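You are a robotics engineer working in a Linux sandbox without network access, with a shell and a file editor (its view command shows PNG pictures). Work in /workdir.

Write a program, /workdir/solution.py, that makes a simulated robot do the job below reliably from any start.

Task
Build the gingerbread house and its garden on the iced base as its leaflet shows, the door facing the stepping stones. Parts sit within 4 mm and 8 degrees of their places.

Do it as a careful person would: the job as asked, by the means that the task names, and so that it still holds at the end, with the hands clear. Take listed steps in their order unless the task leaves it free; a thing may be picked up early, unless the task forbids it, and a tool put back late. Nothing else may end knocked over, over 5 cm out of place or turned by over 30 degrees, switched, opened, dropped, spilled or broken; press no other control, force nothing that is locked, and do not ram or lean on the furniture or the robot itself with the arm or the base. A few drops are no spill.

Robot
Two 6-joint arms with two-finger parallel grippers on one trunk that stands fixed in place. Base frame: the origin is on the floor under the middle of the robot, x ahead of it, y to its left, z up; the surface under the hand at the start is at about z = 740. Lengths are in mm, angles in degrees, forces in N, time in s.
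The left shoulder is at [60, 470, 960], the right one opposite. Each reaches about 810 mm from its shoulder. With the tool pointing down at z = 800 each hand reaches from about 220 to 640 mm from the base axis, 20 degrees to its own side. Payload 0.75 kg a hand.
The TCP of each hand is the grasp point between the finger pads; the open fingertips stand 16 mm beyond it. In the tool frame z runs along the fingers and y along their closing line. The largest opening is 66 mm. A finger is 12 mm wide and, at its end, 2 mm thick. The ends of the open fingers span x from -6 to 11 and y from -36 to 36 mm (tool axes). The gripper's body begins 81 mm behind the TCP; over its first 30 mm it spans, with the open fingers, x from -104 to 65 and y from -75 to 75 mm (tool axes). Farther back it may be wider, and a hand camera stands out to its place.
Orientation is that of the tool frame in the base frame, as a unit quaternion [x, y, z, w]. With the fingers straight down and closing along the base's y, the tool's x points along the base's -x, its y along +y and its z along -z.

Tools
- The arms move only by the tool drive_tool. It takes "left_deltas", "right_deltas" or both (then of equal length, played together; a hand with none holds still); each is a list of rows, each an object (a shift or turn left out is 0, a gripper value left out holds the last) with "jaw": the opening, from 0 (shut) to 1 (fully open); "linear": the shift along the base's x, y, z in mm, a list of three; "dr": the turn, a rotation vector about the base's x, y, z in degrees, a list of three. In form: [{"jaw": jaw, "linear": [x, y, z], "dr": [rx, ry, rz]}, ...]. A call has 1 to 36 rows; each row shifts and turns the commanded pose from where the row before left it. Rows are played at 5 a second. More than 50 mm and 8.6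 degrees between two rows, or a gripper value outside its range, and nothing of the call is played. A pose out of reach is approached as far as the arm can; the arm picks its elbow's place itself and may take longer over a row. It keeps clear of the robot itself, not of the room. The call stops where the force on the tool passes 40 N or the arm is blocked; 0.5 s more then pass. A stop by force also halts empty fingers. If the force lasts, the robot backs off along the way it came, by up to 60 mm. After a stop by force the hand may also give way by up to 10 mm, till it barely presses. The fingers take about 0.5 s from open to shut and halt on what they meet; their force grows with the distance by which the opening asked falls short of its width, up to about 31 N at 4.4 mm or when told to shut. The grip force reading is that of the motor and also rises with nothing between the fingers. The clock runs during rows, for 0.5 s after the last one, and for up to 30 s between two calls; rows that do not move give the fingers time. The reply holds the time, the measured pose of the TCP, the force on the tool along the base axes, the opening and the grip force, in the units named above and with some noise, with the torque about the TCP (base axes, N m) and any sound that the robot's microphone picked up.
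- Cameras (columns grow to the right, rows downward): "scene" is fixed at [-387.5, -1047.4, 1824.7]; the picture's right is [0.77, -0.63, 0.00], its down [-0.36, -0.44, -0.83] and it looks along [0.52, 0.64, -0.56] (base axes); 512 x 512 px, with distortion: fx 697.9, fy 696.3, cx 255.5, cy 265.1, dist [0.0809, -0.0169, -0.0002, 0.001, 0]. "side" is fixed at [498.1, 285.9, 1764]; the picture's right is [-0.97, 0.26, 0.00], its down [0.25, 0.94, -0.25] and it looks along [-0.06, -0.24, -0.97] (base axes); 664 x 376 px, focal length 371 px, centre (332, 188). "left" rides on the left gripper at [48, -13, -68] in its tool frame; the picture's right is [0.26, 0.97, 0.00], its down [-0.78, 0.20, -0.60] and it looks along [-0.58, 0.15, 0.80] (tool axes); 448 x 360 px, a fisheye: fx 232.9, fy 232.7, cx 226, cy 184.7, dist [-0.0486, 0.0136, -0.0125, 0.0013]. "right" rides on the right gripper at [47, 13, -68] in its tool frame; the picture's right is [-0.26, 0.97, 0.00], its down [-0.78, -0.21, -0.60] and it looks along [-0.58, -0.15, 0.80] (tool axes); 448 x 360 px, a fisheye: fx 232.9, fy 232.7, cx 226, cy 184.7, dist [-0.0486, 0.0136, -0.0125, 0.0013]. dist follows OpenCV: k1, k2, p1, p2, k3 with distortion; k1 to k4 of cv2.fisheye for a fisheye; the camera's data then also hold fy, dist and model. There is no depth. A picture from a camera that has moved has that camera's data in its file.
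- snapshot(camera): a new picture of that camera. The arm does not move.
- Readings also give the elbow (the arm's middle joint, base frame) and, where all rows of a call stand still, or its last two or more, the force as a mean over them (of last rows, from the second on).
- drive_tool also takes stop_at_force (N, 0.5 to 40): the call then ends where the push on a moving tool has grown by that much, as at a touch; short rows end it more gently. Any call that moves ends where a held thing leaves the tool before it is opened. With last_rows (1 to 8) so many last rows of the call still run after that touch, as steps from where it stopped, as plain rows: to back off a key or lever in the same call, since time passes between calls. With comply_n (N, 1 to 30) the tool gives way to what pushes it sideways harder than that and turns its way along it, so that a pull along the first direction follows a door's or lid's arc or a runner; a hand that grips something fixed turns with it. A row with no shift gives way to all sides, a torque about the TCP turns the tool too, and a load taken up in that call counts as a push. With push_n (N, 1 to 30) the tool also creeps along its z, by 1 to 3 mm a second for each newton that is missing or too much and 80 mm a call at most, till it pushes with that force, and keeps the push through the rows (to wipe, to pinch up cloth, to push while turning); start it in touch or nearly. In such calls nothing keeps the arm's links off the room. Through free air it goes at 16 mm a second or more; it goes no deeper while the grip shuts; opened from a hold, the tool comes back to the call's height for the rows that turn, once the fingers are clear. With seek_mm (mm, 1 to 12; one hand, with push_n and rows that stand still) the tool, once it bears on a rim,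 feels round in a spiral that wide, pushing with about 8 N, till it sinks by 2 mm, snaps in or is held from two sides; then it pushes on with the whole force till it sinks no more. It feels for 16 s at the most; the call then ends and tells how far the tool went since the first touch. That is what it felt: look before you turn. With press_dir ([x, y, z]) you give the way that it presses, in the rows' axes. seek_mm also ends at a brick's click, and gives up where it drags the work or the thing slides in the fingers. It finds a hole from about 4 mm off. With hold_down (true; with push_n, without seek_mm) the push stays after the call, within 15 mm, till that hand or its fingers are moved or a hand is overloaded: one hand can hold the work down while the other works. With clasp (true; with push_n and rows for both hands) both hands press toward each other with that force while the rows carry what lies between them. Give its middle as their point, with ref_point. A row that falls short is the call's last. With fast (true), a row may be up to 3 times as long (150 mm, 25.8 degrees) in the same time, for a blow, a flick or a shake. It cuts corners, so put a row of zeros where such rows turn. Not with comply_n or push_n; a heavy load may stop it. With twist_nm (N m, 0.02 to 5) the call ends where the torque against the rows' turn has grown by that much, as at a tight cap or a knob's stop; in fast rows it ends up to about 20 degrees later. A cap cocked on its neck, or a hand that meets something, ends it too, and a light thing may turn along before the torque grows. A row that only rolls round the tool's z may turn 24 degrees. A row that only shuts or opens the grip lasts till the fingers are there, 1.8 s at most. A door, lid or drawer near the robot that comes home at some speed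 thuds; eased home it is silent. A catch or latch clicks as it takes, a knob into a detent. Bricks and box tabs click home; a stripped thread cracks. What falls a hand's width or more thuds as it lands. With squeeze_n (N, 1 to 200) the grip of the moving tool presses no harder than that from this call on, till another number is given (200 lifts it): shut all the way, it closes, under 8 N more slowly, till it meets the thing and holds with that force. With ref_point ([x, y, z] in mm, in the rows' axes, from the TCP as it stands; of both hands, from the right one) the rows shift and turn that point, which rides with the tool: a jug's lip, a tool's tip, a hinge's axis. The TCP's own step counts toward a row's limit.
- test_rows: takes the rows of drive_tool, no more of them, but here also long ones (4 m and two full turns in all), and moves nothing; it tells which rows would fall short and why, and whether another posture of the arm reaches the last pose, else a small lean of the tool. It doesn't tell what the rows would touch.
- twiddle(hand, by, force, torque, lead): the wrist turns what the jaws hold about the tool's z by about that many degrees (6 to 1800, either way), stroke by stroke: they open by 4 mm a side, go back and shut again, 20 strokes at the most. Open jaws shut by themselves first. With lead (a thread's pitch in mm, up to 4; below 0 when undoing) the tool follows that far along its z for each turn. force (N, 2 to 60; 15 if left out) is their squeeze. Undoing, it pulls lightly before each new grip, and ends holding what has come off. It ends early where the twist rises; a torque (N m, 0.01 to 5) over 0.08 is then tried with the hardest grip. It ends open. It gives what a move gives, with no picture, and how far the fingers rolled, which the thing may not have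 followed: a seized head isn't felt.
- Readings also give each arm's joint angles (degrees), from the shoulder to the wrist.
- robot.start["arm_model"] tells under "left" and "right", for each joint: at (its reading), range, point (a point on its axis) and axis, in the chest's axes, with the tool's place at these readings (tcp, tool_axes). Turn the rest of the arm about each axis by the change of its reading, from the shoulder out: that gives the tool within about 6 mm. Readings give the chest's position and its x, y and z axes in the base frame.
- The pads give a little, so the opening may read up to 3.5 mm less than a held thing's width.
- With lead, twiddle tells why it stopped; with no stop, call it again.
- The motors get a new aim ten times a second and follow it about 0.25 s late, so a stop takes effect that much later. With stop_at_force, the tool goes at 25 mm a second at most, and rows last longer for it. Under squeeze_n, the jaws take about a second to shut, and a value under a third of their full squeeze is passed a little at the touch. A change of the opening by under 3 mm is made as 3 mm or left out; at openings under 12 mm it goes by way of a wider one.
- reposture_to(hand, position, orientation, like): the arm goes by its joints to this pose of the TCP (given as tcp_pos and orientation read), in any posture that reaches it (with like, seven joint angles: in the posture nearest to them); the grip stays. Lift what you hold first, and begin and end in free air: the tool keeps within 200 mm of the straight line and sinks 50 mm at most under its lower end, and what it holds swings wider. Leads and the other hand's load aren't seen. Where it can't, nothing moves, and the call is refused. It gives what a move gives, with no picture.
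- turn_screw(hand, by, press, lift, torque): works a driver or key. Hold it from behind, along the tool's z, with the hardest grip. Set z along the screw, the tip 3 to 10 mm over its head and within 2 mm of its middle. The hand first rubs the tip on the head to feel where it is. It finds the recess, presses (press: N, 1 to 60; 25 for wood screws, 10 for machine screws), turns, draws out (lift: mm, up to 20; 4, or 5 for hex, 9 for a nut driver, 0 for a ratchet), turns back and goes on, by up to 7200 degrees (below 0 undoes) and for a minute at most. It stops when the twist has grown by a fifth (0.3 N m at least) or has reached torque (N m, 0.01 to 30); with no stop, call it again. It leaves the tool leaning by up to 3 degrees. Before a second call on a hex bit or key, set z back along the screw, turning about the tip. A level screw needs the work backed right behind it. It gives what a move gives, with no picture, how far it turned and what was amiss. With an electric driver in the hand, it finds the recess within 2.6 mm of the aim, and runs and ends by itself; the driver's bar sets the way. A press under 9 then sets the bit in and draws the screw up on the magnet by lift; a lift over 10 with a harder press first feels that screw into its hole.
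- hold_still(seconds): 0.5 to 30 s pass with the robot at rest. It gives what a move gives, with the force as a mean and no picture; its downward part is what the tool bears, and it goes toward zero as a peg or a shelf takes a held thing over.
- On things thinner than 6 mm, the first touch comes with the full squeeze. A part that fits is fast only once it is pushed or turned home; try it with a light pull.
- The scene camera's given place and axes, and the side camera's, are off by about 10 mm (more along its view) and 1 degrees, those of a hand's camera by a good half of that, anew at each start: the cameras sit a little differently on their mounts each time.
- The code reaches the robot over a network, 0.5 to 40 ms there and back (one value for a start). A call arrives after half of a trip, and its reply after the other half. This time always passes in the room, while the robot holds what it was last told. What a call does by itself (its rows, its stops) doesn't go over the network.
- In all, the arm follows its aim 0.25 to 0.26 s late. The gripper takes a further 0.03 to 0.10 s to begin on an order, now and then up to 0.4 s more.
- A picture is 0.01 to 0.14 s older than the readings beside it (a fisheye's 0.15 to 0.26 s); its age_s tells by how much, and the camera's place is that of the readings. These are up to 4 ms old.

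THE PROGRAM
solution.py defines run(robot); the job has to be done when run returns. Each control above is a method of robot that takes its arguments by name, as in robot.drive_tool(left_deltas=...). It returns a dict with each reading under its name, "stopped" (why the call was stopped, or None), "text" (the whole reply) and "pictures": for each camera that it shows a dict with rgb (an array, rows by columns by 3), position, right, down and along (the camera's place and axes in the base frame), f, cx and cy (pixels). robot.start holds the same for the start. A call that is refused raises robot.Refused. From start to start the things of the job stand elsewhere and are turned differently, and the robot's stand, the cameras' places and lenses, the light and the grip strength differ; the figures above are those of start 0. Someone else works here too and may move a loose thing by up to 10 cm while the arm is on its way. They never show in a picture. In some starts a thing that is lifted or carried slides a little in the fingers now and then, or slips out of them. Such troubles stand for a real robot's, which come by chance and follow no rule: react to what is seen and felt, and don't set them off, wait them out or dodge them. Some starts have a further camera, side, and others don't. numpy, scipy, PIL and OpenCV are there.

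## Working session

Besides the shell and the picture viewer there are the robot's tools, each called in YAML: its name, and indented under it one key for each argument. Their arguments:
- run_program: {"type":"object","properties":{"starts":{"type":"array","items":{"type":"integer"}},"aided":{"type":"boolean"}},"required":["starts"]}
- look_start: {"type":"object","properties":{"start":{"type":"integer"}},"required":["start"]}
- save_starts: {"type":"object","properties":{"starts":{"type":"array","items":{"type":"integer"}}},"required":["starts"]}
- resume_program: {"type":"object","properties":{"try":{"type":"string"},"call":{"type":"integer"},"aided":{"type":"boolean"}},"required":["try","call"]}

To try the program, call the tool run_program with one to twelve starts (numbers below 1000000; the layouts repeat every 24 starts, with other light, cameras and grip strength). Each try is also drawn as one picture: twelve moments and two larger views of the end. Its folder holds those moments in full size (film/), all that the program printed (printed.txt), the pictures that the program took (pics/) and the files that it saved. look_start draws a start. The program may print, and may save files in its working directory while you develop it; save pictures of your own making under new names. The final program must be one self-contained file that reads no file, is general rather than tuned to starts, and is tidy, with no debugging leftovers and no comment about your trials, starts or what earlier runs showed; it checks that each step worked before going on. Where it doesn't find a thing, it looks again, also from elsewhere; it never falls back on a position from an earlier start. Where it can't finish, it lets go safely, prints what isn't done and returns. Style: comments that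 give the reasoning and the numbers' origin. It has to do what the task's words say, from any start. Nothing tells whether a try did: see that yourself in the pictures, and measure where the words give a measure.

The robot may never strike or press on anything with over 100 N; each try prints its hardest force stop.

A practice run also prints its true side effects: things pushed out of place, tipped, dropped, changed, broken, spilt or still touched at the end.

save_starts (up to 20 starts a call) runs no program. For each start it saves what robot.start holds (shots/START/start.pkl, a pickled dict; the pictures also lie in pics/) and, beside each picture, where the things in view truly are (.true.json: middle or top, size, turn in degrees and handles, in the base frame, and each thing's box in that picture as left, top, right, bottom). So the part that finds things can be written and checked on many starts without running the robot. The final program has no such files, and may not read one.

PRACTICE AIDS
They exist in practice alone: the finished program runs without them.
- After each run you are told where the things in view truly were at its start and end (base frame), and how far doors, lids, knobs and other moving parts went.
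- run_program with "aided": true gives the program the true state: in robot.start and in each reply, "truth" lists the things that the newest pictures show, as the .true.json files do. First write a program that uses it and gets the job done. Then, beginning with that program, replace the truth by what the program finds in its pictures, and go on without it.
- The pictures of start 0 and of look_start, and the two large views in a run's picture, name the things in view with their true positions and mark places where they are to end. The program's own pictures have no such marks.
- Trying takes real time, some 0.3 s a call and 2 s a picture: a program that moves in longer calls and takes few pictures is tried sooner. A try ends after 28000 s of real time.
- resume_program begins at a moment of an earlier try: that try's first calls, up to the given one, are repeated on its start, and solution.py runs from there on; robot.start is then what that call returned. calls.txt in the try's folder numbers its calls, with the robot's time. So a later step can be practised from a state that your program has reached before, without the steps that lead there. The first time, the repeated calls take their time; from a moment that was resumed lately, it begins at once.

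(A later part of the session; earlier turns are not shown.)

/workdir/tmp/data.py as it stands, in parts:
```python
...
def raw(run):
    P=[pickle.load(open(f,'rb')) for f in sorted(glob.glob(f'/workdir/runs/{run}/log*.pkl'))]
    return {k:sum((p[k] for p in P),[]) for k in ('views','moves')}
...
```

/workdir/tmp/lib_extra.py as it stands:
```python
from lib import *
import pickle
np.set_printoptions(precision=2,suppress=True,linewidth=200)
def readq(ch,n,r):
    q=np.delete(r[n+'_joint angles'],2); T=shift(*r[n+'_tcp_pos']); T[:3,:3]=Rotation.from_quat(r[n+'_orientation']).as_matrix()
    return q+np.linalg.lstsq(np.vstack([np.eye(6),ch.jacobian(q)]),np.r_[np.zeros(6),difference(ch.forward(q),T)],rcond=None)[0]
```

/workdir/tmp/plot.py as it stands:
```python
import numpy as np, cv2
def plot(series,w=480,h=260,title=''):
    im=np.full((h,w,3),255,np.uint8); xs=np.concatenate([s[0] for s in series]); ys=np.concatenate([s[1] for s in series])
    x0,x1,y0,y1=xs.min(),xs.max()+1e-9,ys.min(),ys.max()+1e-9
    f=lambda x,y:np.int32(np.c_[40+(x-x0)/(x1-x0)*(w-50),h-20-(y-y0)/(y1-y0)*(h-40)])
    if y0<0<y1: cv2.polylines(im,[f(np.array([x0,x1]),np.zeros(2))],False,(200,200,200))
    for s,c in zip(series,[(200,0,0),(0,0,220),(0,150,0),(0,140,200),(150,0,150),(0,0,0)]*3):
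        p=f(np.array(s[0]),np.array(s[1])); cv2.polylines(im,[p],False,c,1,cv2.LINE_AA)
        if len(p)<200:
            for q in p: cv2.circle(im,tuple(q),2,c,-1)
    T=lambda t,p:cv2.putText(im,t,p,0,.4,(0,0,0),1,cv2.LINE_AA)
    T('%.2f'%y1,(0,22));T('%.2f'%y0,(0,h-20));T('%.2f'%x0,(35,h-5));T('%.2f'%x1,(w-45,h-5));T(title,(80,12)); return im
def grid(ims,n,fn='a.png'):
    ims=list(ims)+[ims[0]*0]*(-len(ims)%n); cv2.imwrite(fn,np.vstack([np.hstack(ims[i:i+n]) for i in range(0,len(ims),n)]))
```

View /workdir/tmp/b.png

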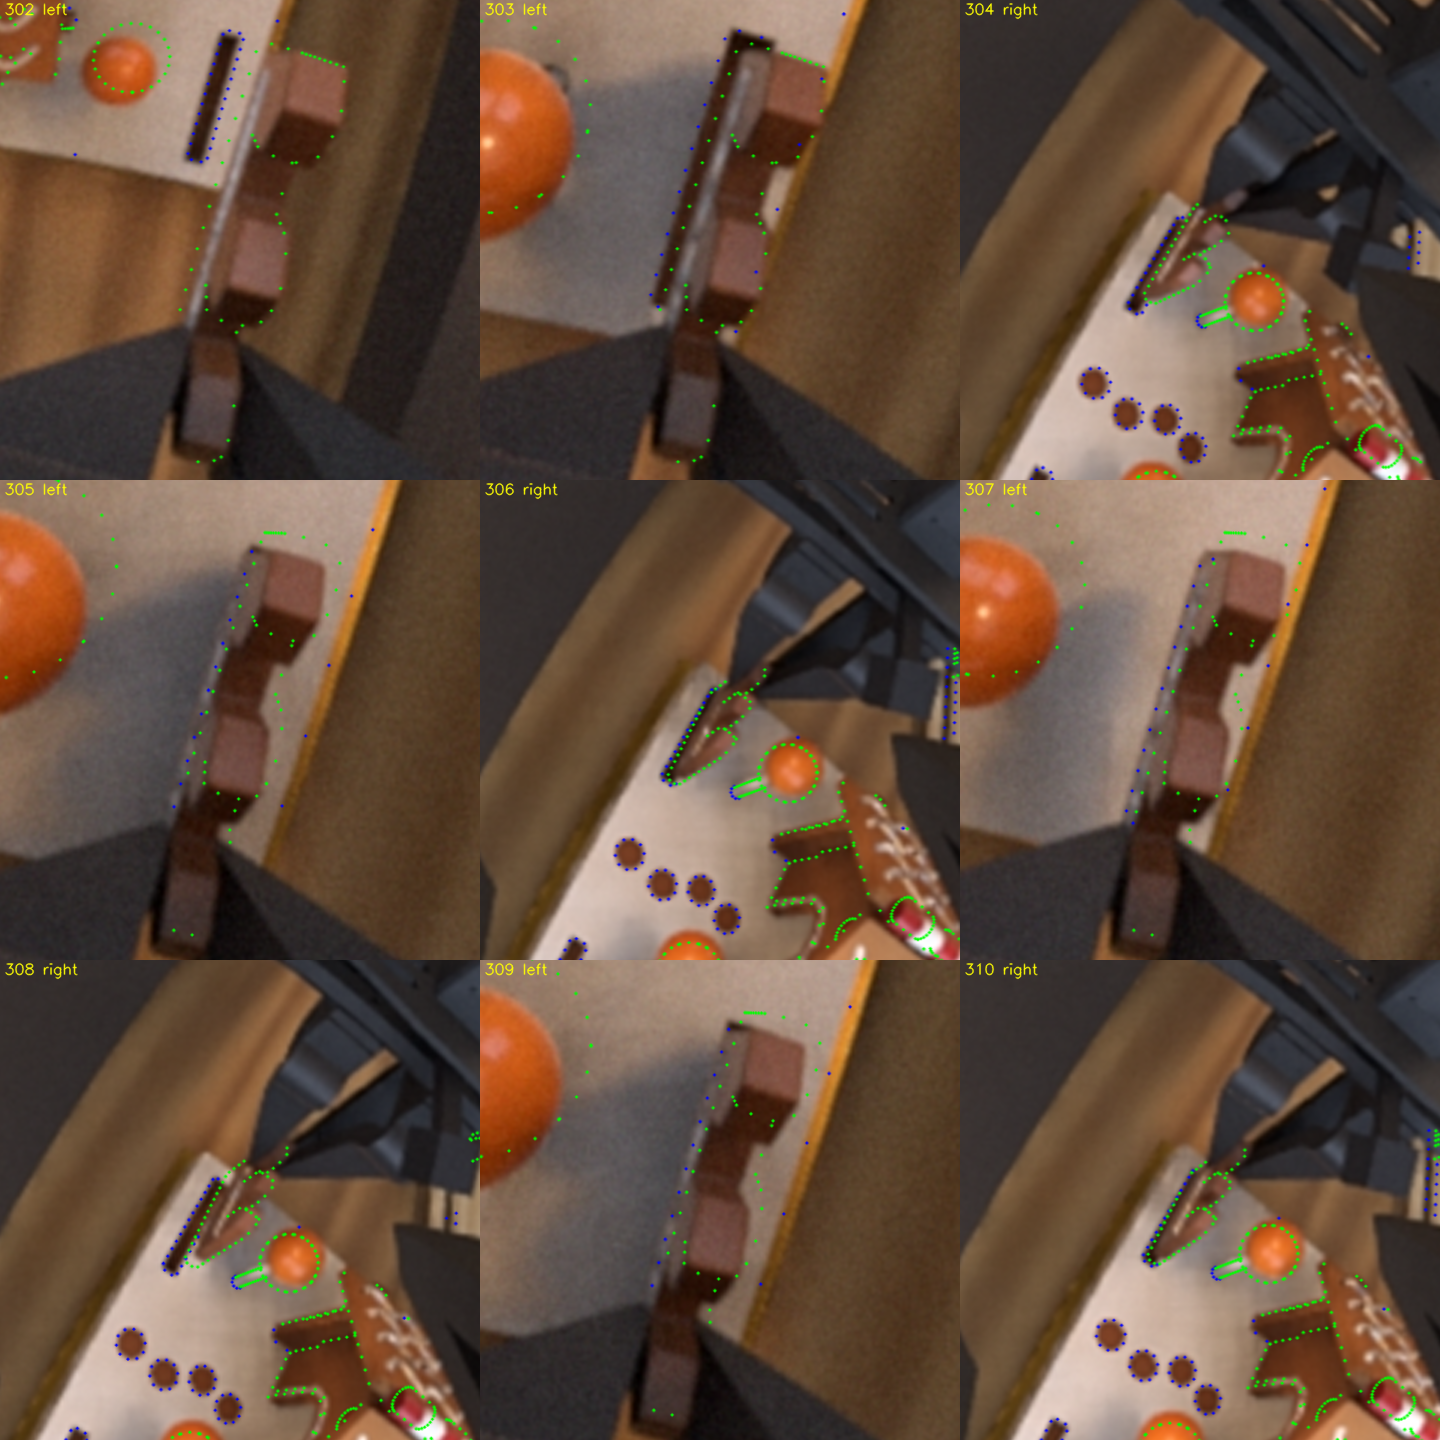

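View /workdir/tmp/a.png

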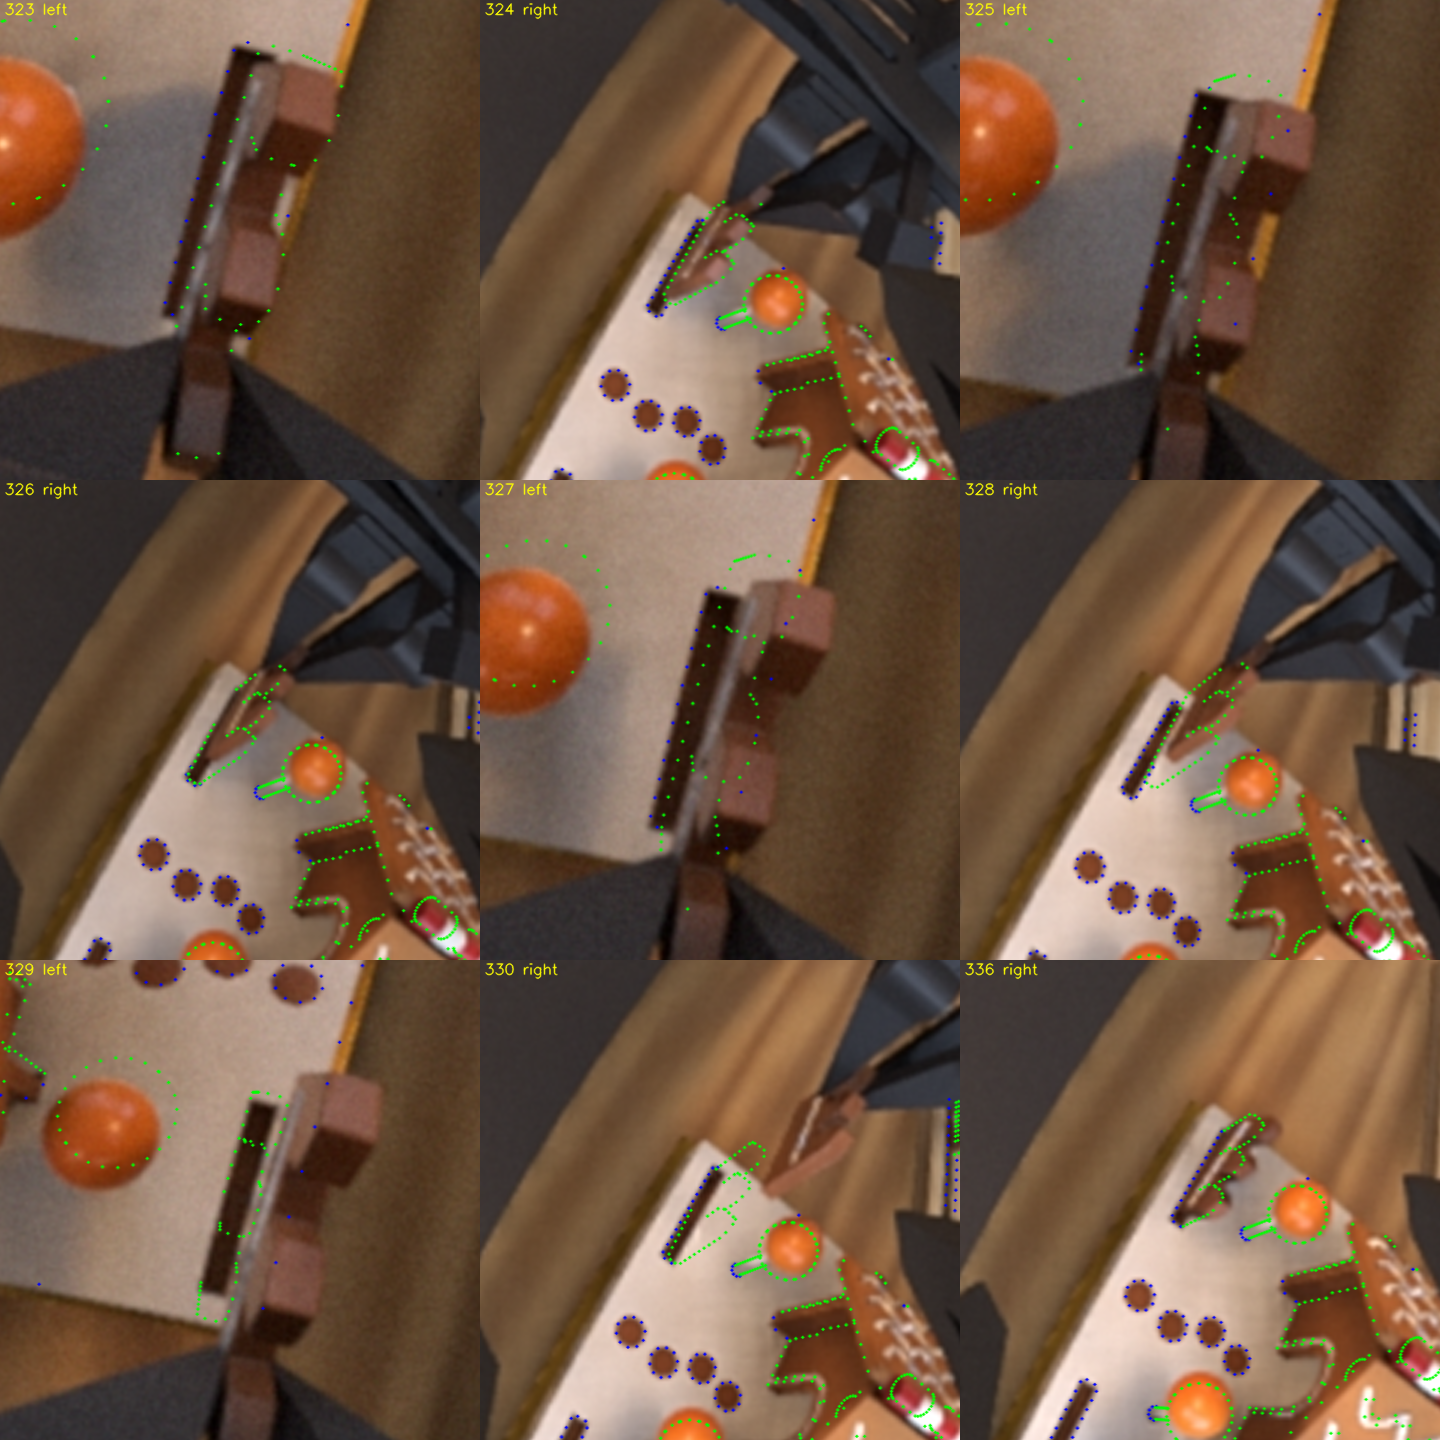

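```bash
cd /workdir && cat src/d_edges.py src/e_vision.py
```

```text
# ---------------------------------------------------------------------------------------------
# The edges by which each kind shows in a picture
# ---------------------------------------------------------------------------------------------
# An edge sample is a row of ten numbers: a point, two unit vectors and a bevel. On a solid the
# vectors are the normals of the faces that meet there, and the sample shows where the camera sees
# just one of them. With PAINTED for its bevel it lies on a face: the vectors are that face's
# normal and the way out of the coloured patch.
PAINTED = -1.0


def samples(points, first, second, bevel=0.0):
    points, first, second = (a.reshape(-1, 3) for a in np.broadcast_arrays(points, first, second))
    return np.c_[points, first, second, np.full(len(points), bevel)]


def placed(pose, edges):
    first, second = (edges[:, k:k + 3] @ pose[:3, :3].T for k in (3, 6))
    return np.c_[apply(pose, edges[:, :3]), first, second, edges[:, 9]]


def solid_edges(solid, step=3.5, bevel=0.0):
    if solid.thick:
        loop = np.vstack([solid.outline, solid.outline[:1]])
        points, normals = (np.insert(a, 1, 0, axis=1) for a in along(loop, step))
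        corners, sides = np.insert(solid.outline, 1, 0, axis=1), along(loop, 1e6)[1]
        sides = np.insert(sides, 1, 0, axis=1)
        return np.vstack([row for side in (Y, -Y) for row in (
            samples(points + side * solid.thick / 2, normals, side, bevel),
            samples(corners + side * solid.thick / 5, sides, np.roll(sides, 1, axis=0)))])

    def spun(flat_points, offset=0.0):
        return apply(turn(2, span(0, 345, 15) + offset), np.insert(flat_points, 1, 0, axis=1))

    points, normals = along(solid.half, step)
    sides = np.vstack([[0, -1], along(solid.half, 1e6)[1], [0, 1]])
    rims = solid.half[:, 0] > 2
    return np.vstack([samples(spun(points), spun(normals, -7.5), spun(normals, 7.5)),
                      samples(*(spun(a[rims]) for a in (solid.half, sides[:-1], sides[1:])))])


def opening_edges(corners, height, step):
    """The rim of a slot, hole or stone in a level face whose colour lies outside it."""
    points, normals = along(np.vstack([corners, corners[:1]]), step)
    return samples(np.insert(points, 2, height, axis=1), Z, -np.insert(normals, 2, 0, axis=1), PAINTED)


def slot_edges(x, y, length, width, height):
    corners = np.array([(1, -1), (1, 1), (-1, 1), (-1, -1)]) * [length / 2, width / 2] + [x, y]
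    return opening_edges(corners, height, 4.0 if max(length, width) < 60 else 7.0)


def hole_edges(x, y, radius, height):
    corners = apply(turn(2, span(0, 324, 36)), X * radius / np.cos(np.radians(18)))[:, :2]
    return opening_edges(corners + [x, y], height, 1e6)


def top_edges(solid, step):
    edges = solid_edges(solid, step)
    return edges[edges[:, 2] > solid.half[:, 1].max() - 0.1]


def roof_edges():
    """The plate, the meringue, and four rows of six arcs of icing that bulge toward the eave."""
    plate, _, knob = SOLIDS['roof']
    row, arc, phase = grid(span(-27.8, 20.2, 16), 18.33 * span(-2.5, 2.5, 1),
                           (-0.35, -0.12, 0.12, 0.35))
    points = np.c_[row + 9.6 * np.cos(np.pi * phase), arc + 18.33 * phase, 0 * row + 8.8]
    out = unit(np.c_[0 * row + 18.33, 9.6 * np.pi * np.sin(np.pi * phase), 0 * row])
    icing = np.vstack([samples(points + 1.3 * side * out, Z, side * out, PAINTED)
                       for side in (1, -1)] + [placed(shift(*KNOB), solid_edges(knob, 4.4))])
    return {'ginger': placed(shift(*plate.at), solid_edges(plate, 7, 0.6)),
            'sugar': icing[knob.distance(icing[:, :3] + 0.5 * icing[:, 3:6]) > -0.2]}


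def lollipop_edges():
    edges = solid_edges(SOLIDS['lollipop'][0], 2.0)
    return {'orange': edges[edges[:, 2] > 1 - BALL_RADIUS],
            'paper': edges[edges[:, 2] < -BALL_RADIUS - 1]}


def on_both_faces(points, out, relief):
    points, out = (np.insert(a, 1, 0, axis=1) for a in (points, out))
    return np.vstack([samples(points + relief * side, side, out, PAINTED) for side in (Y, -Y)])


def dot_edges(height=62.0, radius=5.5, relief=3.7):
    """The round sweet on a gable, whose colour tells the two gables apart."""
    out = apply(turn(2, span(0, 345, 15)), X)[:, :2]
    return on_both_faces(radius * out + [0, height], out, relief)


def icing_edges(lines, half=1.0, relief=3.5, step=7.0):
    """Lines of icing, 2 mm wide, on a plate; each stands for its mirror image too."""
    points, out = map(np.vstack, zip(*(along(np.array(line, float), step) for line in lines)))
    points, out = (np.vstack([a, (a * [-1, 1])[points[:, 0] > 0]]) for a in (points, out))
    return np.vstack([on_both_faces(points + half * side * out, side * out, relief)
                      for side in (1, -1)])


def window(x, z, half):
    """The bars of a window, each in two halves; those left of the part's middle are left out."""
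    rows = [[(x + k * half, z + j * half) for k in (-1, 0, 1) if x + k * half >= 0]
            for j in (-1, 0, 1)]
    return rows + list(zip(*rows))


def leaflet_edges():
    """The card's foot and the lower half of its two sides."""
    face, slant = unit(np.array([-270.0, 0, 125])), unit(np.array([125.0, 0, 270]))
    sides = [samples(span(5, 150, 10)[:, None] * slant - 125 * X + 210 * out, face, out, PAINTED)
             for out in (Y, -Y)]
    return np.vstack([samples(span(-200, 200, 20)[:, None] * Y - 125 * X + Z, face, -slant, PAINTED),
                      *sides])


RACK_FLOOR, RACK_TOP, RACK_SLOTS = 5.0, 16.0, span(-123, 123, 41)
EDGES = {kind: {colour: solid_edges(SOLIDS[kind][0], step, 0.6)} for kind, colour, step in (
    ('wall', 'ginger', 5), ('window gable', 'ginger', 5),
    ('footed tree', 'green', 3.5), ('pointed tree', 'green', 3.5), ('fence', 'cocoa', 3.5),
    ('stem', 'cream', 2.5), ('cap', 'red', 2.5))}
EAVES = [(35, 53.9), (0, 82.9)]
EDGES['door gable'] = {
    'ginger': np.array([edge for edge in EDGES['window gable']['ginger'] if norm(edge[:3]) > 14]),
    'red': dot_edges(),
    'sugar': icing_edges([EAVES, [(16, 3), (16, 28), (13.6, 37.4), (7.8, 43.5), (0, 46)]])}
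EDGES['window gable'].update(green=dot_edges(), sugar=icing_edges([EAVES] + window(0, 28, 12)))
EDGES['wall']['sugar'] = icing_edges(window(16, 35, 9))
EDGES['fence']['sugar'] = icing_edges([[(0, 15.8), (22, 15.8)]], 1.1, 3.1, 4.0)
EDGES['leaflet'] = {'sugar': leaflet_edges()}
EDGES['lollipop'] = lollipop_edges()
EDGES['roof'] = roof_edges()
EDGES['candy stick'] = {'red': np.vstack([   # bands of 10 mm, red and white by turns
    solid_edges(Solid([(4.5, z - 5), (4.5, z + 5)])) for z in span(-50, 50, 20)])}
EDGES['base'] = {'white': np.vstack([top_edges(SOLIDS['base'][1], 12)]
                                    + [slot_edges(*slot, BASE_TOP) for slot in SLOTS]
                                    + [hole_edges(*hole, BASE_TOP) for hole in HOLES + STONES])}
EDGES['rack'] = {'wood': np.vstack([top_edges(SOLIDS['rack'][0], 14)] + [
    slot_edges(x, 0, 8.2, 186, RACK_TOP) for x in RACK_SLOTS])}
# The block is nearly of the table's colour; its holes and the sweets on it make it stand out.
EDGES['block'] = {
    'wood': np.vstack([solid_edges(SOLIDS['block'][0], 9)] + [
        hole_edges(-18, y, radius, 20) for y, radius in ((69, 2.8), (23, 2.8), (-23, 4.4))]),
    'red': np.vstack([placed(shift(27.5, 0, 24.5) @ turn(0, 90), EDGES['candy stick']['red']),
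                      placed(shift(-18, -68, 20), EDGES['cap']['red'])])}


# ---------------------------------------------------------------------------------------------
# Pictures
# ---------------------------------------------------------------------------------------------

# A colour is a list of limits (a, b, l, c): each asks that a ln(R/G) + b ln(G/B) + l ln(G/level)
# + c be positive, and is met in full at 0.5. `level` is the green of the table in that picture.
COLOURS = {
    'white': [(0, -1.3, 1.3, 0.2)],
    'sugar': [(-3, -3, 1, 1.0)],
    'wood': [(-3, -3, 0.6, 1.7), (0, 6, 0, -0.6), (5, 0, 0, 0.3), (0, 0, 1.5, 1.5)],
    'ginger': [(9, -5, 0, -1.1), (7, 0, 0, -1.8), (-2, 2, 0, 1.0)],
    'green': [(-4, 1, 0, -0.7)],
    'cocoa': [(7, -4.5, -1, -0.75), (0, 0, -2, -0.3), (6, 0, 0, -0.5)],
    'orange': [(4, 2.5, 1.2, -2.9), (-2, 3, 0, 0.3)],
    'red': [(3, -3, 0, -0.75)],
    'cream': [(-5, -2, 0.3, 1.25), (0, 10, 0, -0.35), (8, 0, 0, 0.8), (0, 0, 2, 1.6)],
}
COLOURS.update(paper=COLOURS['sugar'], glaze=COLOURS['orange'])
# Small pale or glossy things take on the tint of what is near: grey by the fingers, tan by the
# table. Any change of colour counts as their edge.
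FICKLE = ('cream', 'paper', 'glaze')


class View:
    """One picture of a hand camera, with the camera's pose (x right, y down, z along)."""
    FIELD = 57.0   # degrees off the axis at which the fisheye's round picture ends

    def __init__(self, picture, pose, hands):
        self.rgb, self.pose, self.hands = np.float32(picture['rgb']), pose, hands
        self.focal = np.array([picture['f'], picture['fy']])
        self.middle = np.array([picture['cx'], picture['cy']])
        self.lens = [*picture['dist'][3::-1], 1.0]
        self.balance = np.ones(3, np.float32)
        self.maps = {}

    @property
    def eye(self):
        return self.pose[:3, 3]

    def project(self, points):
        local = (points - self.eye) @ self.pose[:3, :3]
        sideways = norm(local[..., :2]) + 1e-9
        angle = np.minimum(np.arctan2(sideways, local[..., 2]), 1.3)
        scale = angle * np.polyval(self.lens, angle ** 2) / sideways
        return local[..., :2] * scale[..., None] * self.focal + self.middle

    def frames(self, points):
        """Which points fall within the picture, a few pixels from its border."""
        pixels = self.project(points)
        return ((angle_between(points - self.eye, self.pose[:3, 2]) < self.FIELD)
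                & (pixels > 4).all(-1) & (pixels < np.array(self.rgb.shape[1::-1]) - 5).all(-1))

    def shows(self, points, things=()):
        return self.frames(points) & in_sight(self.eye, points, self.hands, things)

    def tints(self):
        """ln(R/G), ln(G/B) and ln(G/level) for each pixel; the 6 keeps dark grain quiet."""
        logs = np.log(cv2.GaussianBlur(self.rgb, (0, 0), 0.6) * self.balance + 6)
        red, green, blue = np.moveaxis(logs, -1, 0)
        wooden = (green - blue > 0.25) & (red - green > 0.15) & (red - green < 0.5)
        level = np.percentile(green[wooden], 60) if wooden.mean() > 0.01 else np.log(110)
        return np.dstack([red - green, green - blue, green - level])

    def likeness(self, colour):
        """How much each pixel looks like that colour, from 0 to 1."""
        if 'tints' not in self.maps:
            self.maps['tints'] = self.tints()
        if colour not in self.maps:
            limits = np.float32(COLOURS[colour])
            worst = (self.maps['tints'] @ limits[:, :3].T + limits[:, 3]).min(-1)
            self.maps[colour] = np.clip(worst + 0.5, 0, 1)
        return self.maps[colour]

    def slope(self, colour, blur):
        """The gradient of the blurred likeness, scaled to 1 across a clean edge.

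        For a FICKLE colour any change counts: this gives its gradient's xx, 2 xy and yy.
        """
        image = np.log(self.rgb + 20) if colour in FICKLE else self.likeness(colour)
        smooth = cv2.GaussianBlur(image, (0, 0), blur)
        x, y = (cv2.Sobel(smooth, -1, k, 1 - k, ksize=1, scale=1.25 * np.hypot(blur, 1))
                for k in (1, 0))
        if colour not in FICKLE:
            return cv2.merge([x, y])
        products = cv2.merge([(x * x).sum(-1), 2 * (x * y).sum(-1), (y * y).sum(-1)])
        size = np.sqrt(products[..., :1] + products[..., 2:]) + 1e-6
        return products / size / (size + 0.4)


def in_sight(eye, points, balls, things):
    """Which points the eye sees past the balls (the arms) and the things."""
    reach = norm(eye - points)
    way = (eye - points) / reach[:, None]
    centres = balls[:, :3] - eye
    depth = np.clip(-way @ centres.T, 0, reach[:, None])
    miss = (centres ** 2).sum(1) + depth * (depth + 2 * way @ centres.T)
    free = (miss > (balls[:, 3] + 1) ** 2).all(1)
    steps = np.r_[span(1.5, 30, 1.5), span(34, 150, 4)]   # finer than the thinnest plate
    for thing in things:
        nearest, size = np.clip(((thing.centre - points) * way).sum(1), 0, reach), norm(thing.size)
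        rays = np.flatnonzero(free & (norm(points + nearest[:, None] * way - thing.centre) < size))
        if len(rays):
            gone = np.minimum(np.maximum(nearest[rays, None] - size, 0) + steps, reach[rays, None])
            marched = points[rays, None] + way[rays, None] * gone[..., None]
            free[rays] = (thing.distance(marched, 0.5) > -0.3).all(1)
    return free


def sample(image, pixels):
    pixels = np.float32(pixels)
    return cv2.remap(image, pixels[..., 0], pixels[..., 1], cv2.INTER_LINEAR,
                     borderMode=cv2.BORDER_REPLICATE)


def showing(edges, eye):
    """The edge samples that face an eye: their points, the ways out across them, their courses."""
    points, first, second, bevel = np.split(edges, (3, 6, 9), axis=1)
    sight = unit(eye - points)
    a, b = (first * sight).sum(1, keepdims=True), (second * sight).sum(1, keepdims=True)
    out = unit(np.sign(a) * (a * second - b * first))
    keep = np.where(bevel == PAINTED, a > 0.3, a * b < 0)[:, 0]
    cut = np.minimum(*((normal * out).sum(1, keepdims=True) for normal in (first, second)))
    points = points - np.maximum(bevel, 0) * cut * out
    return points[keep], out[keep], unit(np.cross(out, sight))[keep]


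class Trace:
    """Where one colour's edges of a thing should lie in one view, and how they move with it."""

    def __init__(self, view, colour, edges, thing, pivot, others):
        self.view, self.colour = view, colour
        points, out, course = showing(edges, apply(inverse(thing.pose), view.eye))
        points = apply(thing.pose, points)
        out, course = out @ thing.pose[:3, :3].T, course @ thing.pose[:3, :3].T
        seen = view.shows(points + 0.8 * out, [thing, *others])
        points, out, course = points[seen], out[seen], course[seen]
        self.points, self.pixels = points, view.project(points)
        self.course = unit(view.project(points + 0.1 * course) - self.pixels)
        self.out = self.course[:, ::-1] * [1, -1]
        self.out *= np.sign(((view.project(points + 0.1 * out) - self.pixels) * self.out).sum(1)
                            )[:, None]
        axes = pivot[:3, :3].T[:, None]
        levers = np.radians(np.cross(axes, points - pivot[:3, 3]))
        moves = np.concatenate([axes + 0 * points, levers])
        self.motion = (view.project(points + 0.1 * moves) - self.pixels) / 0.1   # (6, n, 2)

    def agreement(self, steps, slope):
        """For each small step of the thing, the colour's summed fall across the edges."""
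        pixels = self.pixels + np.tensordot(steps, self.motion, 1)
        x, y = np.float32(self.out.T)
        weights = np.c_[x * x, x * y, y * y] if self.colour in FICKLE else -np.c_[x, y]
        return (sample(slope, pixels) * weights).sum((1, 2))

    def offsets(self, reach):
        """Pixels outward to the likeliest edge on each sample's normal, and how sure each is."""
        ticks = span(-reach - 2, reach + 2, 0.5)
        line = self.pixels[:, None] + ticks[:, None] * self.out[:, None]
        rgb = sum(sample(self.view.rgb, line + k * self.course[:, None]) for k in (-1, 0, 1)) / 3
        like = sample(self.view.likeness(self.colour), line)
        contrast = norm(rgb[:, 3:] - rgb[:, :-3])   # over 1.5 px, about the lens's blur
        contrast = (contrast[:, 1:] + contrast[:, :-1])[:, 2:-2] / 2
        inner, outer = like[:, :-8] / 2 + like[:, 1:-7] / 2, like[:, 8:] / 2 + like[:, 7:-1] / 2
        # The colour should end here; a mere change of shade within it counts for less.
        fitting = np.clip(0.25 * inner + 1.5 * (inner - outer), 0.6 * (self.colour in FICKLE), 1)
        best = np.clip((np.sqrt(contrast) * fitting).argmax(1), 1, contrast.shape[1] - 2)
        rows = np.arange(len(best))
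        for _ in range(2):   # the colours choose the edge, the contrast's peak places it
            best = np.clip(best - 1 + np.argmax([contrast[rows, best + k] for k in (-1, 0, 1)], 0),
                           1, contrast.shape[1] - 2)
        before, peak, after = (contrast[rows, best + k] for k in (-1, 0, 1))
        fraction = 0.5 * (before - after) / np.minimum(before - 2 * peak + after, -1e-6)
        sure = fitting[rows, best] * np.clip(peak / 20 - 0.25, 0, 1) * (np.abs(fraction) <= 0.5)
        return ticks[4:-4][best] + 0.5 * np.clip(fraction, -0.5, 0.5), sure


class Fit:
    """A thing's pose, fitted to pictures from a guess.

    `spread` tells how far off the guess may be, as six deviations along and about the axes of
    `pivot`. The result has `pose`, `count` (edge samples in sight), `share` (of them that lie
    on a fitting edge), `match` (how well that bears the pose out) and `information` (what the
    pictures tell of the six values).
    """

    def __init__(self, kind, guess, views, spread, others=(), pivot=None, edges=None):
        self.thing, self.guess, self.views, self.others = Thing(kind, guess), guess, views, others
        self.pivot, self.edges = guess if pivot is None else pivot, edges or EDGES[kind]
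        self.spread, self.step = np.array(spread, float), np.zeros(6)
        self.information = np.zeros((6, 6))
        self.search()
        for reach in (3.0, 2.0, 1.5):
            self.refine(reach)
        self.thing.pose = self.pose

    @property
    def pose(self):
        return self.pivot @ nudge(self.step) @ inverse(self.pivot) @ self.guess

    @property
    def evidence(self):
        """A third of the samples find some edge by chance; what counts is how many more do."""
        return (self.match - 0.35) * self.count

    def traces(self):
        self.thing.pose = self.pose
        pivot = self.pivot @ shift(*self.step[:3])
        traces = [Trace(view, colour, edges, self.thing, pivot, self.others)
                  for view in self.views for colour, edges in self.edges.items()]
        return [trace for trace in traces if len(trace.pixels)]

    def search(self):
        """Try many steps, then ever closer ones around the best, on ever sharper pictures."""
        random = np.random.default_rng(0)
        for blur, shares in ((3.0, (1.0, 0.45, 0.25)), (1.2, (0.2, 0.1, 0.05))):
            traces, best = self.traces(), np.zeros((1, 6))
            count = sum(len(trace.pixels) for trace in traces)
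            if not count:
                return
            slopes = [trace.view.slope(trace.colour, blur) for trace in traces]
            for share in shares:
                size = 1200 if share == 1 else 300
                steps = np.vstack([best, best[random.integers(len(best), size=size)]
                                   + random.normal(size=(size, 6)) * self.spread * share])
                score = sum(t.agreement(steps, slope) for t, slope in zip(traces, slopes)) / count
                score -= 0.003 * (((self.step + steps) / self.spread) ** 2).sum(1)
                best = steps[np.argsort(-score)[:12]]
            self.step = self.step + best[0]

    def refine(self, reach):
        traces = self.traces()
        colours = np.array([trace.colour for trace in traces for _ in trace.pixels])
        self.count, self.share, self.match = len(colours), 0.0, 0.0
        if self.count < 8:
            return
        offsets, sure = np.hstack([trace.offsets(reach) for trace in traces])
        rates = np.hstack([(trace.motion * trace.out).sum(-1) for trace in traces]).T
        prior, change = np.diag(self.spread ** -2), np.zeros(6)
        for _ in range(6):
            # Errors of neighbouring samples go together, so each counts as if good to 0.6 px.
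            weights = sure / (1 + ((offsets - rates @ change) / (0.35 * reach)) ** 2) / 0.6 ** 2
            self.information = rates.T @ (rates * weights[:, None])
            change = np.linalg.solve(self.information + prior,
                                     rates.T @ (weights * offsets) - prior @ self.step)
        self.step = self.step + change
        hits = np.minimum(2 * sure, 1) * (np.abs(offsets - rates @ change) < 1.0)
        self.match = self.share = hits.mean()
        if self.thing.kind == 'lollipop':   # its ball fits any pose: the stick has to show as well
            self.match = min(hits[colours == colour].sum() / max((colours == colour).sum(), 20)
                             for colour in self.edges)


def stick_scores(view, balls, ways):
    """How well a view shows a stick that runs from each ball that way: as a pale band with an edge
    on either side, which stops at the stick's end or where it enters the icing.
    """
    length = np.minimum((balls[:, 2:] - TABLE - BASE_TOP) / np.maximum(-ways[:, 2:], 0.01), BALL)
    ticks = np.hstack([14 + (length - 16) * np.linspace(0, 1, 19), length + span(3, 9, 2)])
    points = balls[:, None] + ticks[..., None] * ways[:, None]
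    middle, sideways = view.project(points), unit(np.cross(ways[:, None], points - view.eye))
    out = view.project(points + STICK_RADIUS * sideways) - middle
    logs, product = np.log(cv2.GaussianBlur(view.rgb, (0, 0), 0.6) + 20), 1.0
    for side in (out, -out):
        outer, inner = (sample(logs, middle + side + k * unit(side)) for k in (0.6, -0.6))
        product = product * norm(outer - inner) / (norm(outer - inner) + 0.15)
    pale = np.minimum(2 * sample(view.likeness('paper'), middle), 1)
    band = np.sqrt(product) * pale - 0.12   # that much comes of the grain alone
    abreast = norm(np.cross(ways, unit(balls - view.eye)))[:, None]   # else it hides behind its ball
    seen = view.frames(points) & (ticks * abreast > BALL_RADIUS + 1)
    return (band * seen) @ np.r_[np.ones(19), np.full(4, -1.5)] / 19


def find_stick(views, pose):
    """A lollipop's pose from a guess that is good for its ball, and how well each view shows it."""
    random, first = np.random.default_rng(0), -pose[:3, 2]
    ways = unit(first + random.normal(size=(6000, 3)) * np.geomspace(0.05, 2, 6000)[:, None])
    shifts = np.zeros_like(ways)
    for spread in (0.05, 0.025, 0.012, 0.006, 0):
        scores = np.array([stick_scores(view, pose[:3, 3] + shifts, ways) for view in views])
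        doubt = 0.006 / len(views) * np.minimum(angle_between(ways, first), 40)
        best = np.argsort(doubt + 0.01 * norm(shifts) ** 2 - scores.sum(0))[:16]
        # The best stay, and others are drawn near them: turned about the ball or about the end.
        picks, changes = np.r_[best, random.choice(best, 500)], random.normal(size=(2, 516, 3))
        about_ball, about_end = changes * spread * (np.arange(516) >= 16)[:, None]
        shifts = shifts[picks] + 15 * about_end
        ways = unit(ways[picks] + about_ball - 0.37 * about_end)
    swing = unit(np.cross(first, ways[0])) * angle_between(first, ways[0])
    return moved(pose, np.r_[shifts[0], swing]), scores[:, best[0]]


def mosaic(views, colours, ground, others=()):
    """The likeness to each colour at a level grid of points, from the views that show it best."""
    coarse = ground[::4, ::4]
    total, maps = 1e-12, np.zeros((len(colours), *ground.shape[:2]), np.float32)
    for view in views:
        # Near and steep views show the most, and smear upright things the least.
        weight = ((view.eye[2] - coarse[..., 2]) * 250 / norm(coarse - view.eye) ** 2) ** 8
        weight *= view.shows(coarse.reshape(-1, 3), others).reshape(weight.shape)
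        weight, pixels = (cv2.warpAffine(np.float32(a), np.eye(2, 3) * 4, ground.shape[1::-1],
                                         borderMode=cv2.BORDER_REPLICATE)
                          for a in (weight, view.project(coarse)))
        total = total + weight
        maps += weight * [sample(view.likeness(colour), pixels) for colour in colours]
    return maps / total


def sweep(kind, rest, views, others=(), count=3, allowed=None):
    """Likely poses, best first, for a thing that lies as in pose `rest`, anywhere on the table.

    The views are laid onto the level of its edges and matched with those edges at every yaw.
    `allowed` tells for a grid of points where the thing's middle may be.
    """
    thing = Thing(kind, rest)
    size, rest = norm(thing.size), moved(rest, thing.centre * [-1, -1, 0])
    cell = 3.0 if size > 90 else 2.0 if size > 60 else 1.6
    marks, is_round = {}, SOLIDS[kind][0].thick is None and abs(rest[2, 2]) > 0.99
    for colour, edges in EDGES[kind].items():
        if is_round:   # of its rims only the widest stands out from above
            edges = edges[norm(edges[:, :2]) > 0.8 * thing.size[0]]
        points, out, _ = showing(edges, apply(inverse(rest), rest[:3, 3] + [30, 20, 3000]))
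        if len(points):
            marks[colour] = apply(rest, points), out @ rest[:3, :3].T
    level = np.median(np.vstack([points for points, _ in marks.values()])[:, 2])
    ground = np.stack(np.broadcast_arrays(span(150, 850, cell), span(-560, 540, cell)[:, None],
                                          level), -1)
    maps = [cv2.GaussianBlur(image, (0, 0), 0.8) for image in mosaic(views, marks, ground, others)]
    half = int(size / cell) + 6
    best, best_yaw = np.zeros(ground.shape[:2], np.float32), np.zeros(ground.shape[:2])
    for yaw in [0] if is_round else np.linspace(0, 360, int(2.6 * size / cell), endpoint=False):
        score = 0.0
        for image, (points, out) in zip(maps, marks.values()):
            stencil = np.zeros((2 * half + 1,) * 2, np.float32)
            for cells, weight in ((-1, 1.0), (1, -0.5), (3, -0.5)):
                spots = np.int32(np.round(apply(turn(2, yaw), points / cell + cells * out))) + half
                np.add.at(stencil, (spots[:, 1], spots[:, 0]), weight / len(spots) / len(marks))
            score = score + cv2.filter2D(image, -1, stencil)
        best_yaw[score > best], best = yaw, np.maximum(best, score)
    if allowed:
        best *= allowed(ground)
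    poses = []
    while len(poses) < count and best.max() > 0.04:
        row, column = np.unravel_index(best.argmax(), best.shape)
        poses.append(flat(*ground[row, column, :2], best_yaw[row, column], 0) @ rest)
        cv2.circle(best, (int(column), int(row)), int(min(size / 2, 30) / cell) + 2, 0, -1)
    return poses


def agreements(kind, poses, views, blur):
    """For poses that are turned much alike: how many edge samples the views bear out."""
    scores, middle = np.zeros(len(poses)), poses[len(poses) // 2]
    for view in views:
        for colour in set(EDGES[kind]) - set(FICKLE):
            points, out, _ = showing(EDGES[kind][colour], apply(inverse(middle), view.eye))
            spots = apply(poses, points)
            seen = view.frames(spots)
            if seen.any():
                pixels = view.project(spots)
                out = unit(view.project(apply(poses, points + 0.1 * out)) - pixels)
                scores -= (seen * (sample(view.slope(colour, blur), pixels) * out).sum(-1)).sum(1)
    return scores
```

```bash
cd /workdir/tmp && python3 sv.py 036_start142 z3 291 292 293 294 295 296 298 299 301
```

```text
(no output)
```

View /workdir/tmp/a.png

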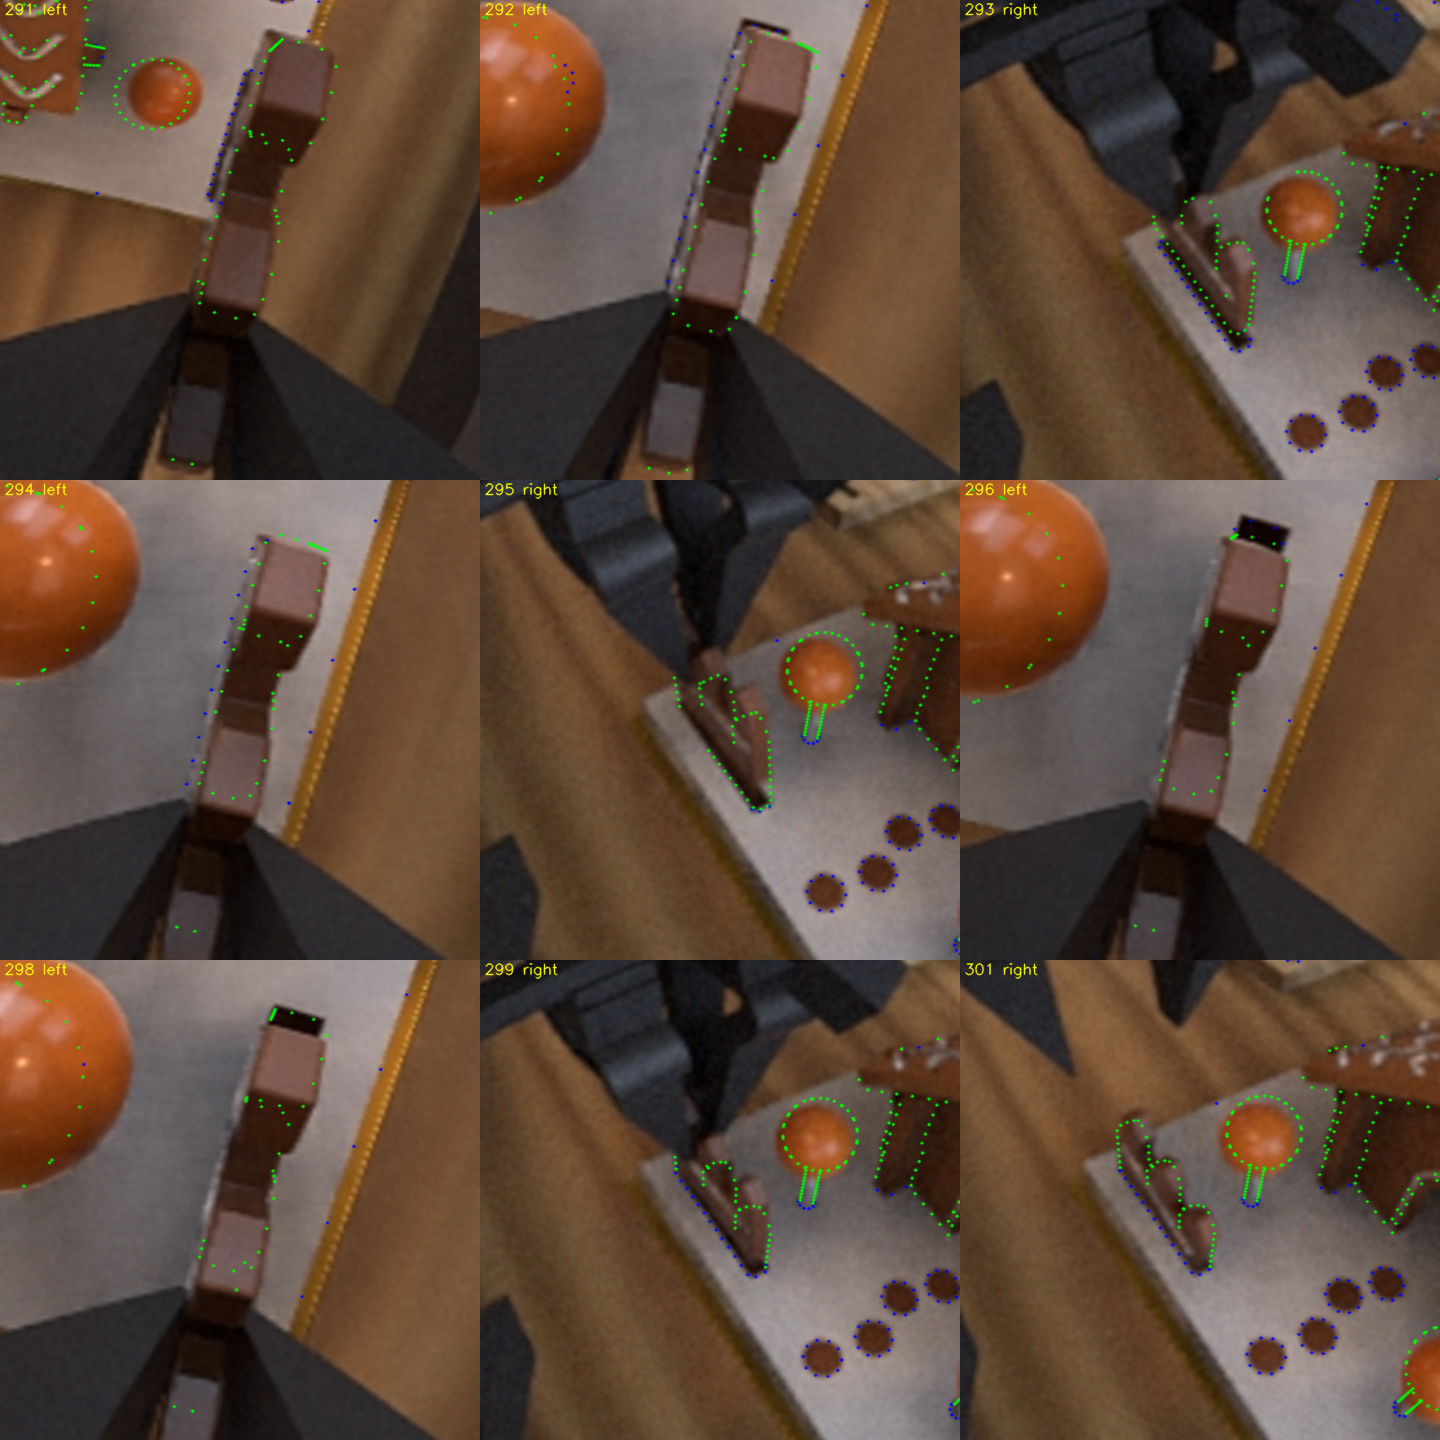

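```bash
cd /workdir/tmp && cat st.py; cat vt1.py | head -20; ls ../runs | tail -50 | tr '\n' ' '; ls ../runs/033_*/log* ../runs/034_*/log* 2>/dev/null; python3 - <<'E'
from data import *
L=raw('036_start142')
print(L['views'][296]['truth'][:3])
E
```

```text
"state(V,i): a Builder on a kinematic stand-in, as things stood at view i"
from sv import *
import lib as S
class Rb:
    class Refused(Exception): pass
    def __init__(s,k): s.start=pickle.load(open(f'/workdir/shots/{k%24}/start.pkl','rb'))
def state(V,i,k=0):
    b=S.Builder(Rb(k)); d=V[i].d
    for arm in b.arms:
        w=[v for v in V[:i+2] if v.d['arm']==arm.name][-1].d if arm.name!=d['arm'] else d
        arm.reading,arm.zero,arm.mount=w['reading'],w['zero'],w['mount']; arm.gap=w.get('gap',66)
        def go(path,gap=None,free=True,arm=arm):
            arm.reading=path[-1]-arm.zero; arm.gap=arm.gap if gap is None else gap
            if arm.load: arm.load.pose=arm.pose@arm.hold
        arm.follow=go; arm.anchor=lambda:None
    for kind,p,seated,held in d['things']:
        t=S.Thing(kind,p); b.things.append(t)
        if kind=='base': b.base=t
        if kind=='rack': b.rack=t; b.left_end=355
        if kind=='block': b.right_end=t.centre[1]-115
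        if seated:
            t.seat=inverse(b.base.pose)@p
        if held:
            arm=min(b.arms,key=lambda a:norm(a.pose[:3,3]-t.centre)); arm.load=t; arm.hold=inverse(arm.pose)@p; arm.grasp=inverse(arm.hold)
            arm.width={'lollipop':23,'roof':19,'stem':18,'cap':28.5,'candy stick':9}.get(kind,6.5); arm.gap=arm.width-2
    r0=[t for t in next(v for v in V if any(t[0]=='rack' for t in v.d['things']) and any(t[0]=='block' for t in v.d['things'])).d['things'] if t[0]=='rack'][0]
    b.rack_place=S.Thing('rack',r0[1]); b.left_end=b.rack_place.centre[1]+125; b.floor,b.far_end=TABLE,np.inf; b.arranged=True
    return b
from lib_extra import *
import time, json
from plot import grid as tile
def draw(view,things,others=(),k=1,hands=False):
    im=cv2.resize(np.uint8(view.rgb[...,::-1]),None,fx=k,fy=k,interpolation=cv2.INTER_CUBIC)
    if hands:
        for b in view.hands:
            p=view.project(b[None,:3])[0]; r=233*np.arcsin(min(1,b[3]/norm(b[:3]-view.eye))); cv2.circle(im,tuple(np.int32((p+.5)*k)),int(r*k),(255,120,0),1)
    for t in things:
        for c in EDGES[t.kind]:
            tr=Trace(view,c,EDGES[t.kind][c],t,t.pose,[o for o in others if o is not t])
            if not len(tr.pixels): continue
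            off,sure=tr.offsets(1.5)
            for p,o,s in zip(tr.pixels,off,sure): cv2.circle(im,tuple(np.int32(((p+.5)*k-.5)*8)),4*k,(0,255,0) if s>.3 and abs(o)<1 else (255,0,255),-1,cv2.LINE_AA,3)
    return im
def campose(p):
    C=shift(*p['position']); C[:3,:3]=Rotation.from_matrix(np.array([p['right'],p['down'],p['along']]).T).as_matrix(); return C
if __name__=='__main__':
    log=pickle.load(open('../runs/005_start9/log.pkl','rb')); ims=[]
    for l in log[::6]:
029_start105 029_start108 030_start105 030_start108 031_start105 031_start108 032_start112 032_start113 032_start114 032_start115 032_start116 032_start117 032_start118 032_start119 032_start120 032_start121 032_start122 032_start123 033_start112 033_start115 033_start116 033_start117 033_start118 033_start120 033_start121 033_start123 034_start124 034_start125 034_start126 034_start127 034_start128 034_start129 034_start130 034_start131 034_start132 034_start133 035_start105 035_start124 035_start125 035_start128 036_start134 036_start135 036_start136 036_start137 036_start138 036_start139 036_start140 036_start141 036_start142 036_start143 ../runs/033_start112/log.pkl
../runs/033_start115/log.pkl
../runs/033_start116/log.pkl
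../runs/033_start117/log.pkl
../runs/033_start118/log.pkl
../runs/033_start120/log.pkl
../runs/033_start121/log.pkl
../runs/033_start123/log.pkl
[{'name': 'iced base', 'centre': [346.0, 87.0, 749.0], 'size': [268.0, 200.0, 18.0], 'yaw': -90.0, 'tilt': 0, 'foot_top_z': [740.0, 758.0]}, {'name': 'side wall', 'centre': [373.0, 164.0, 779.0], 'size': [108.0, 7.0, 60.0], 'yaw': -180.0, 'tilt': 0, 'foot_top_z': [749.0, 809.0]}, {'name': 'footed tree half', 'centre': [329.0, -4.0, 782.0], 'size': [52.0, 6.0, 67.0], 'yaw': 90.0, 'tilt': 0, 'foot_top_z': [749.0, 816.0]}]
```

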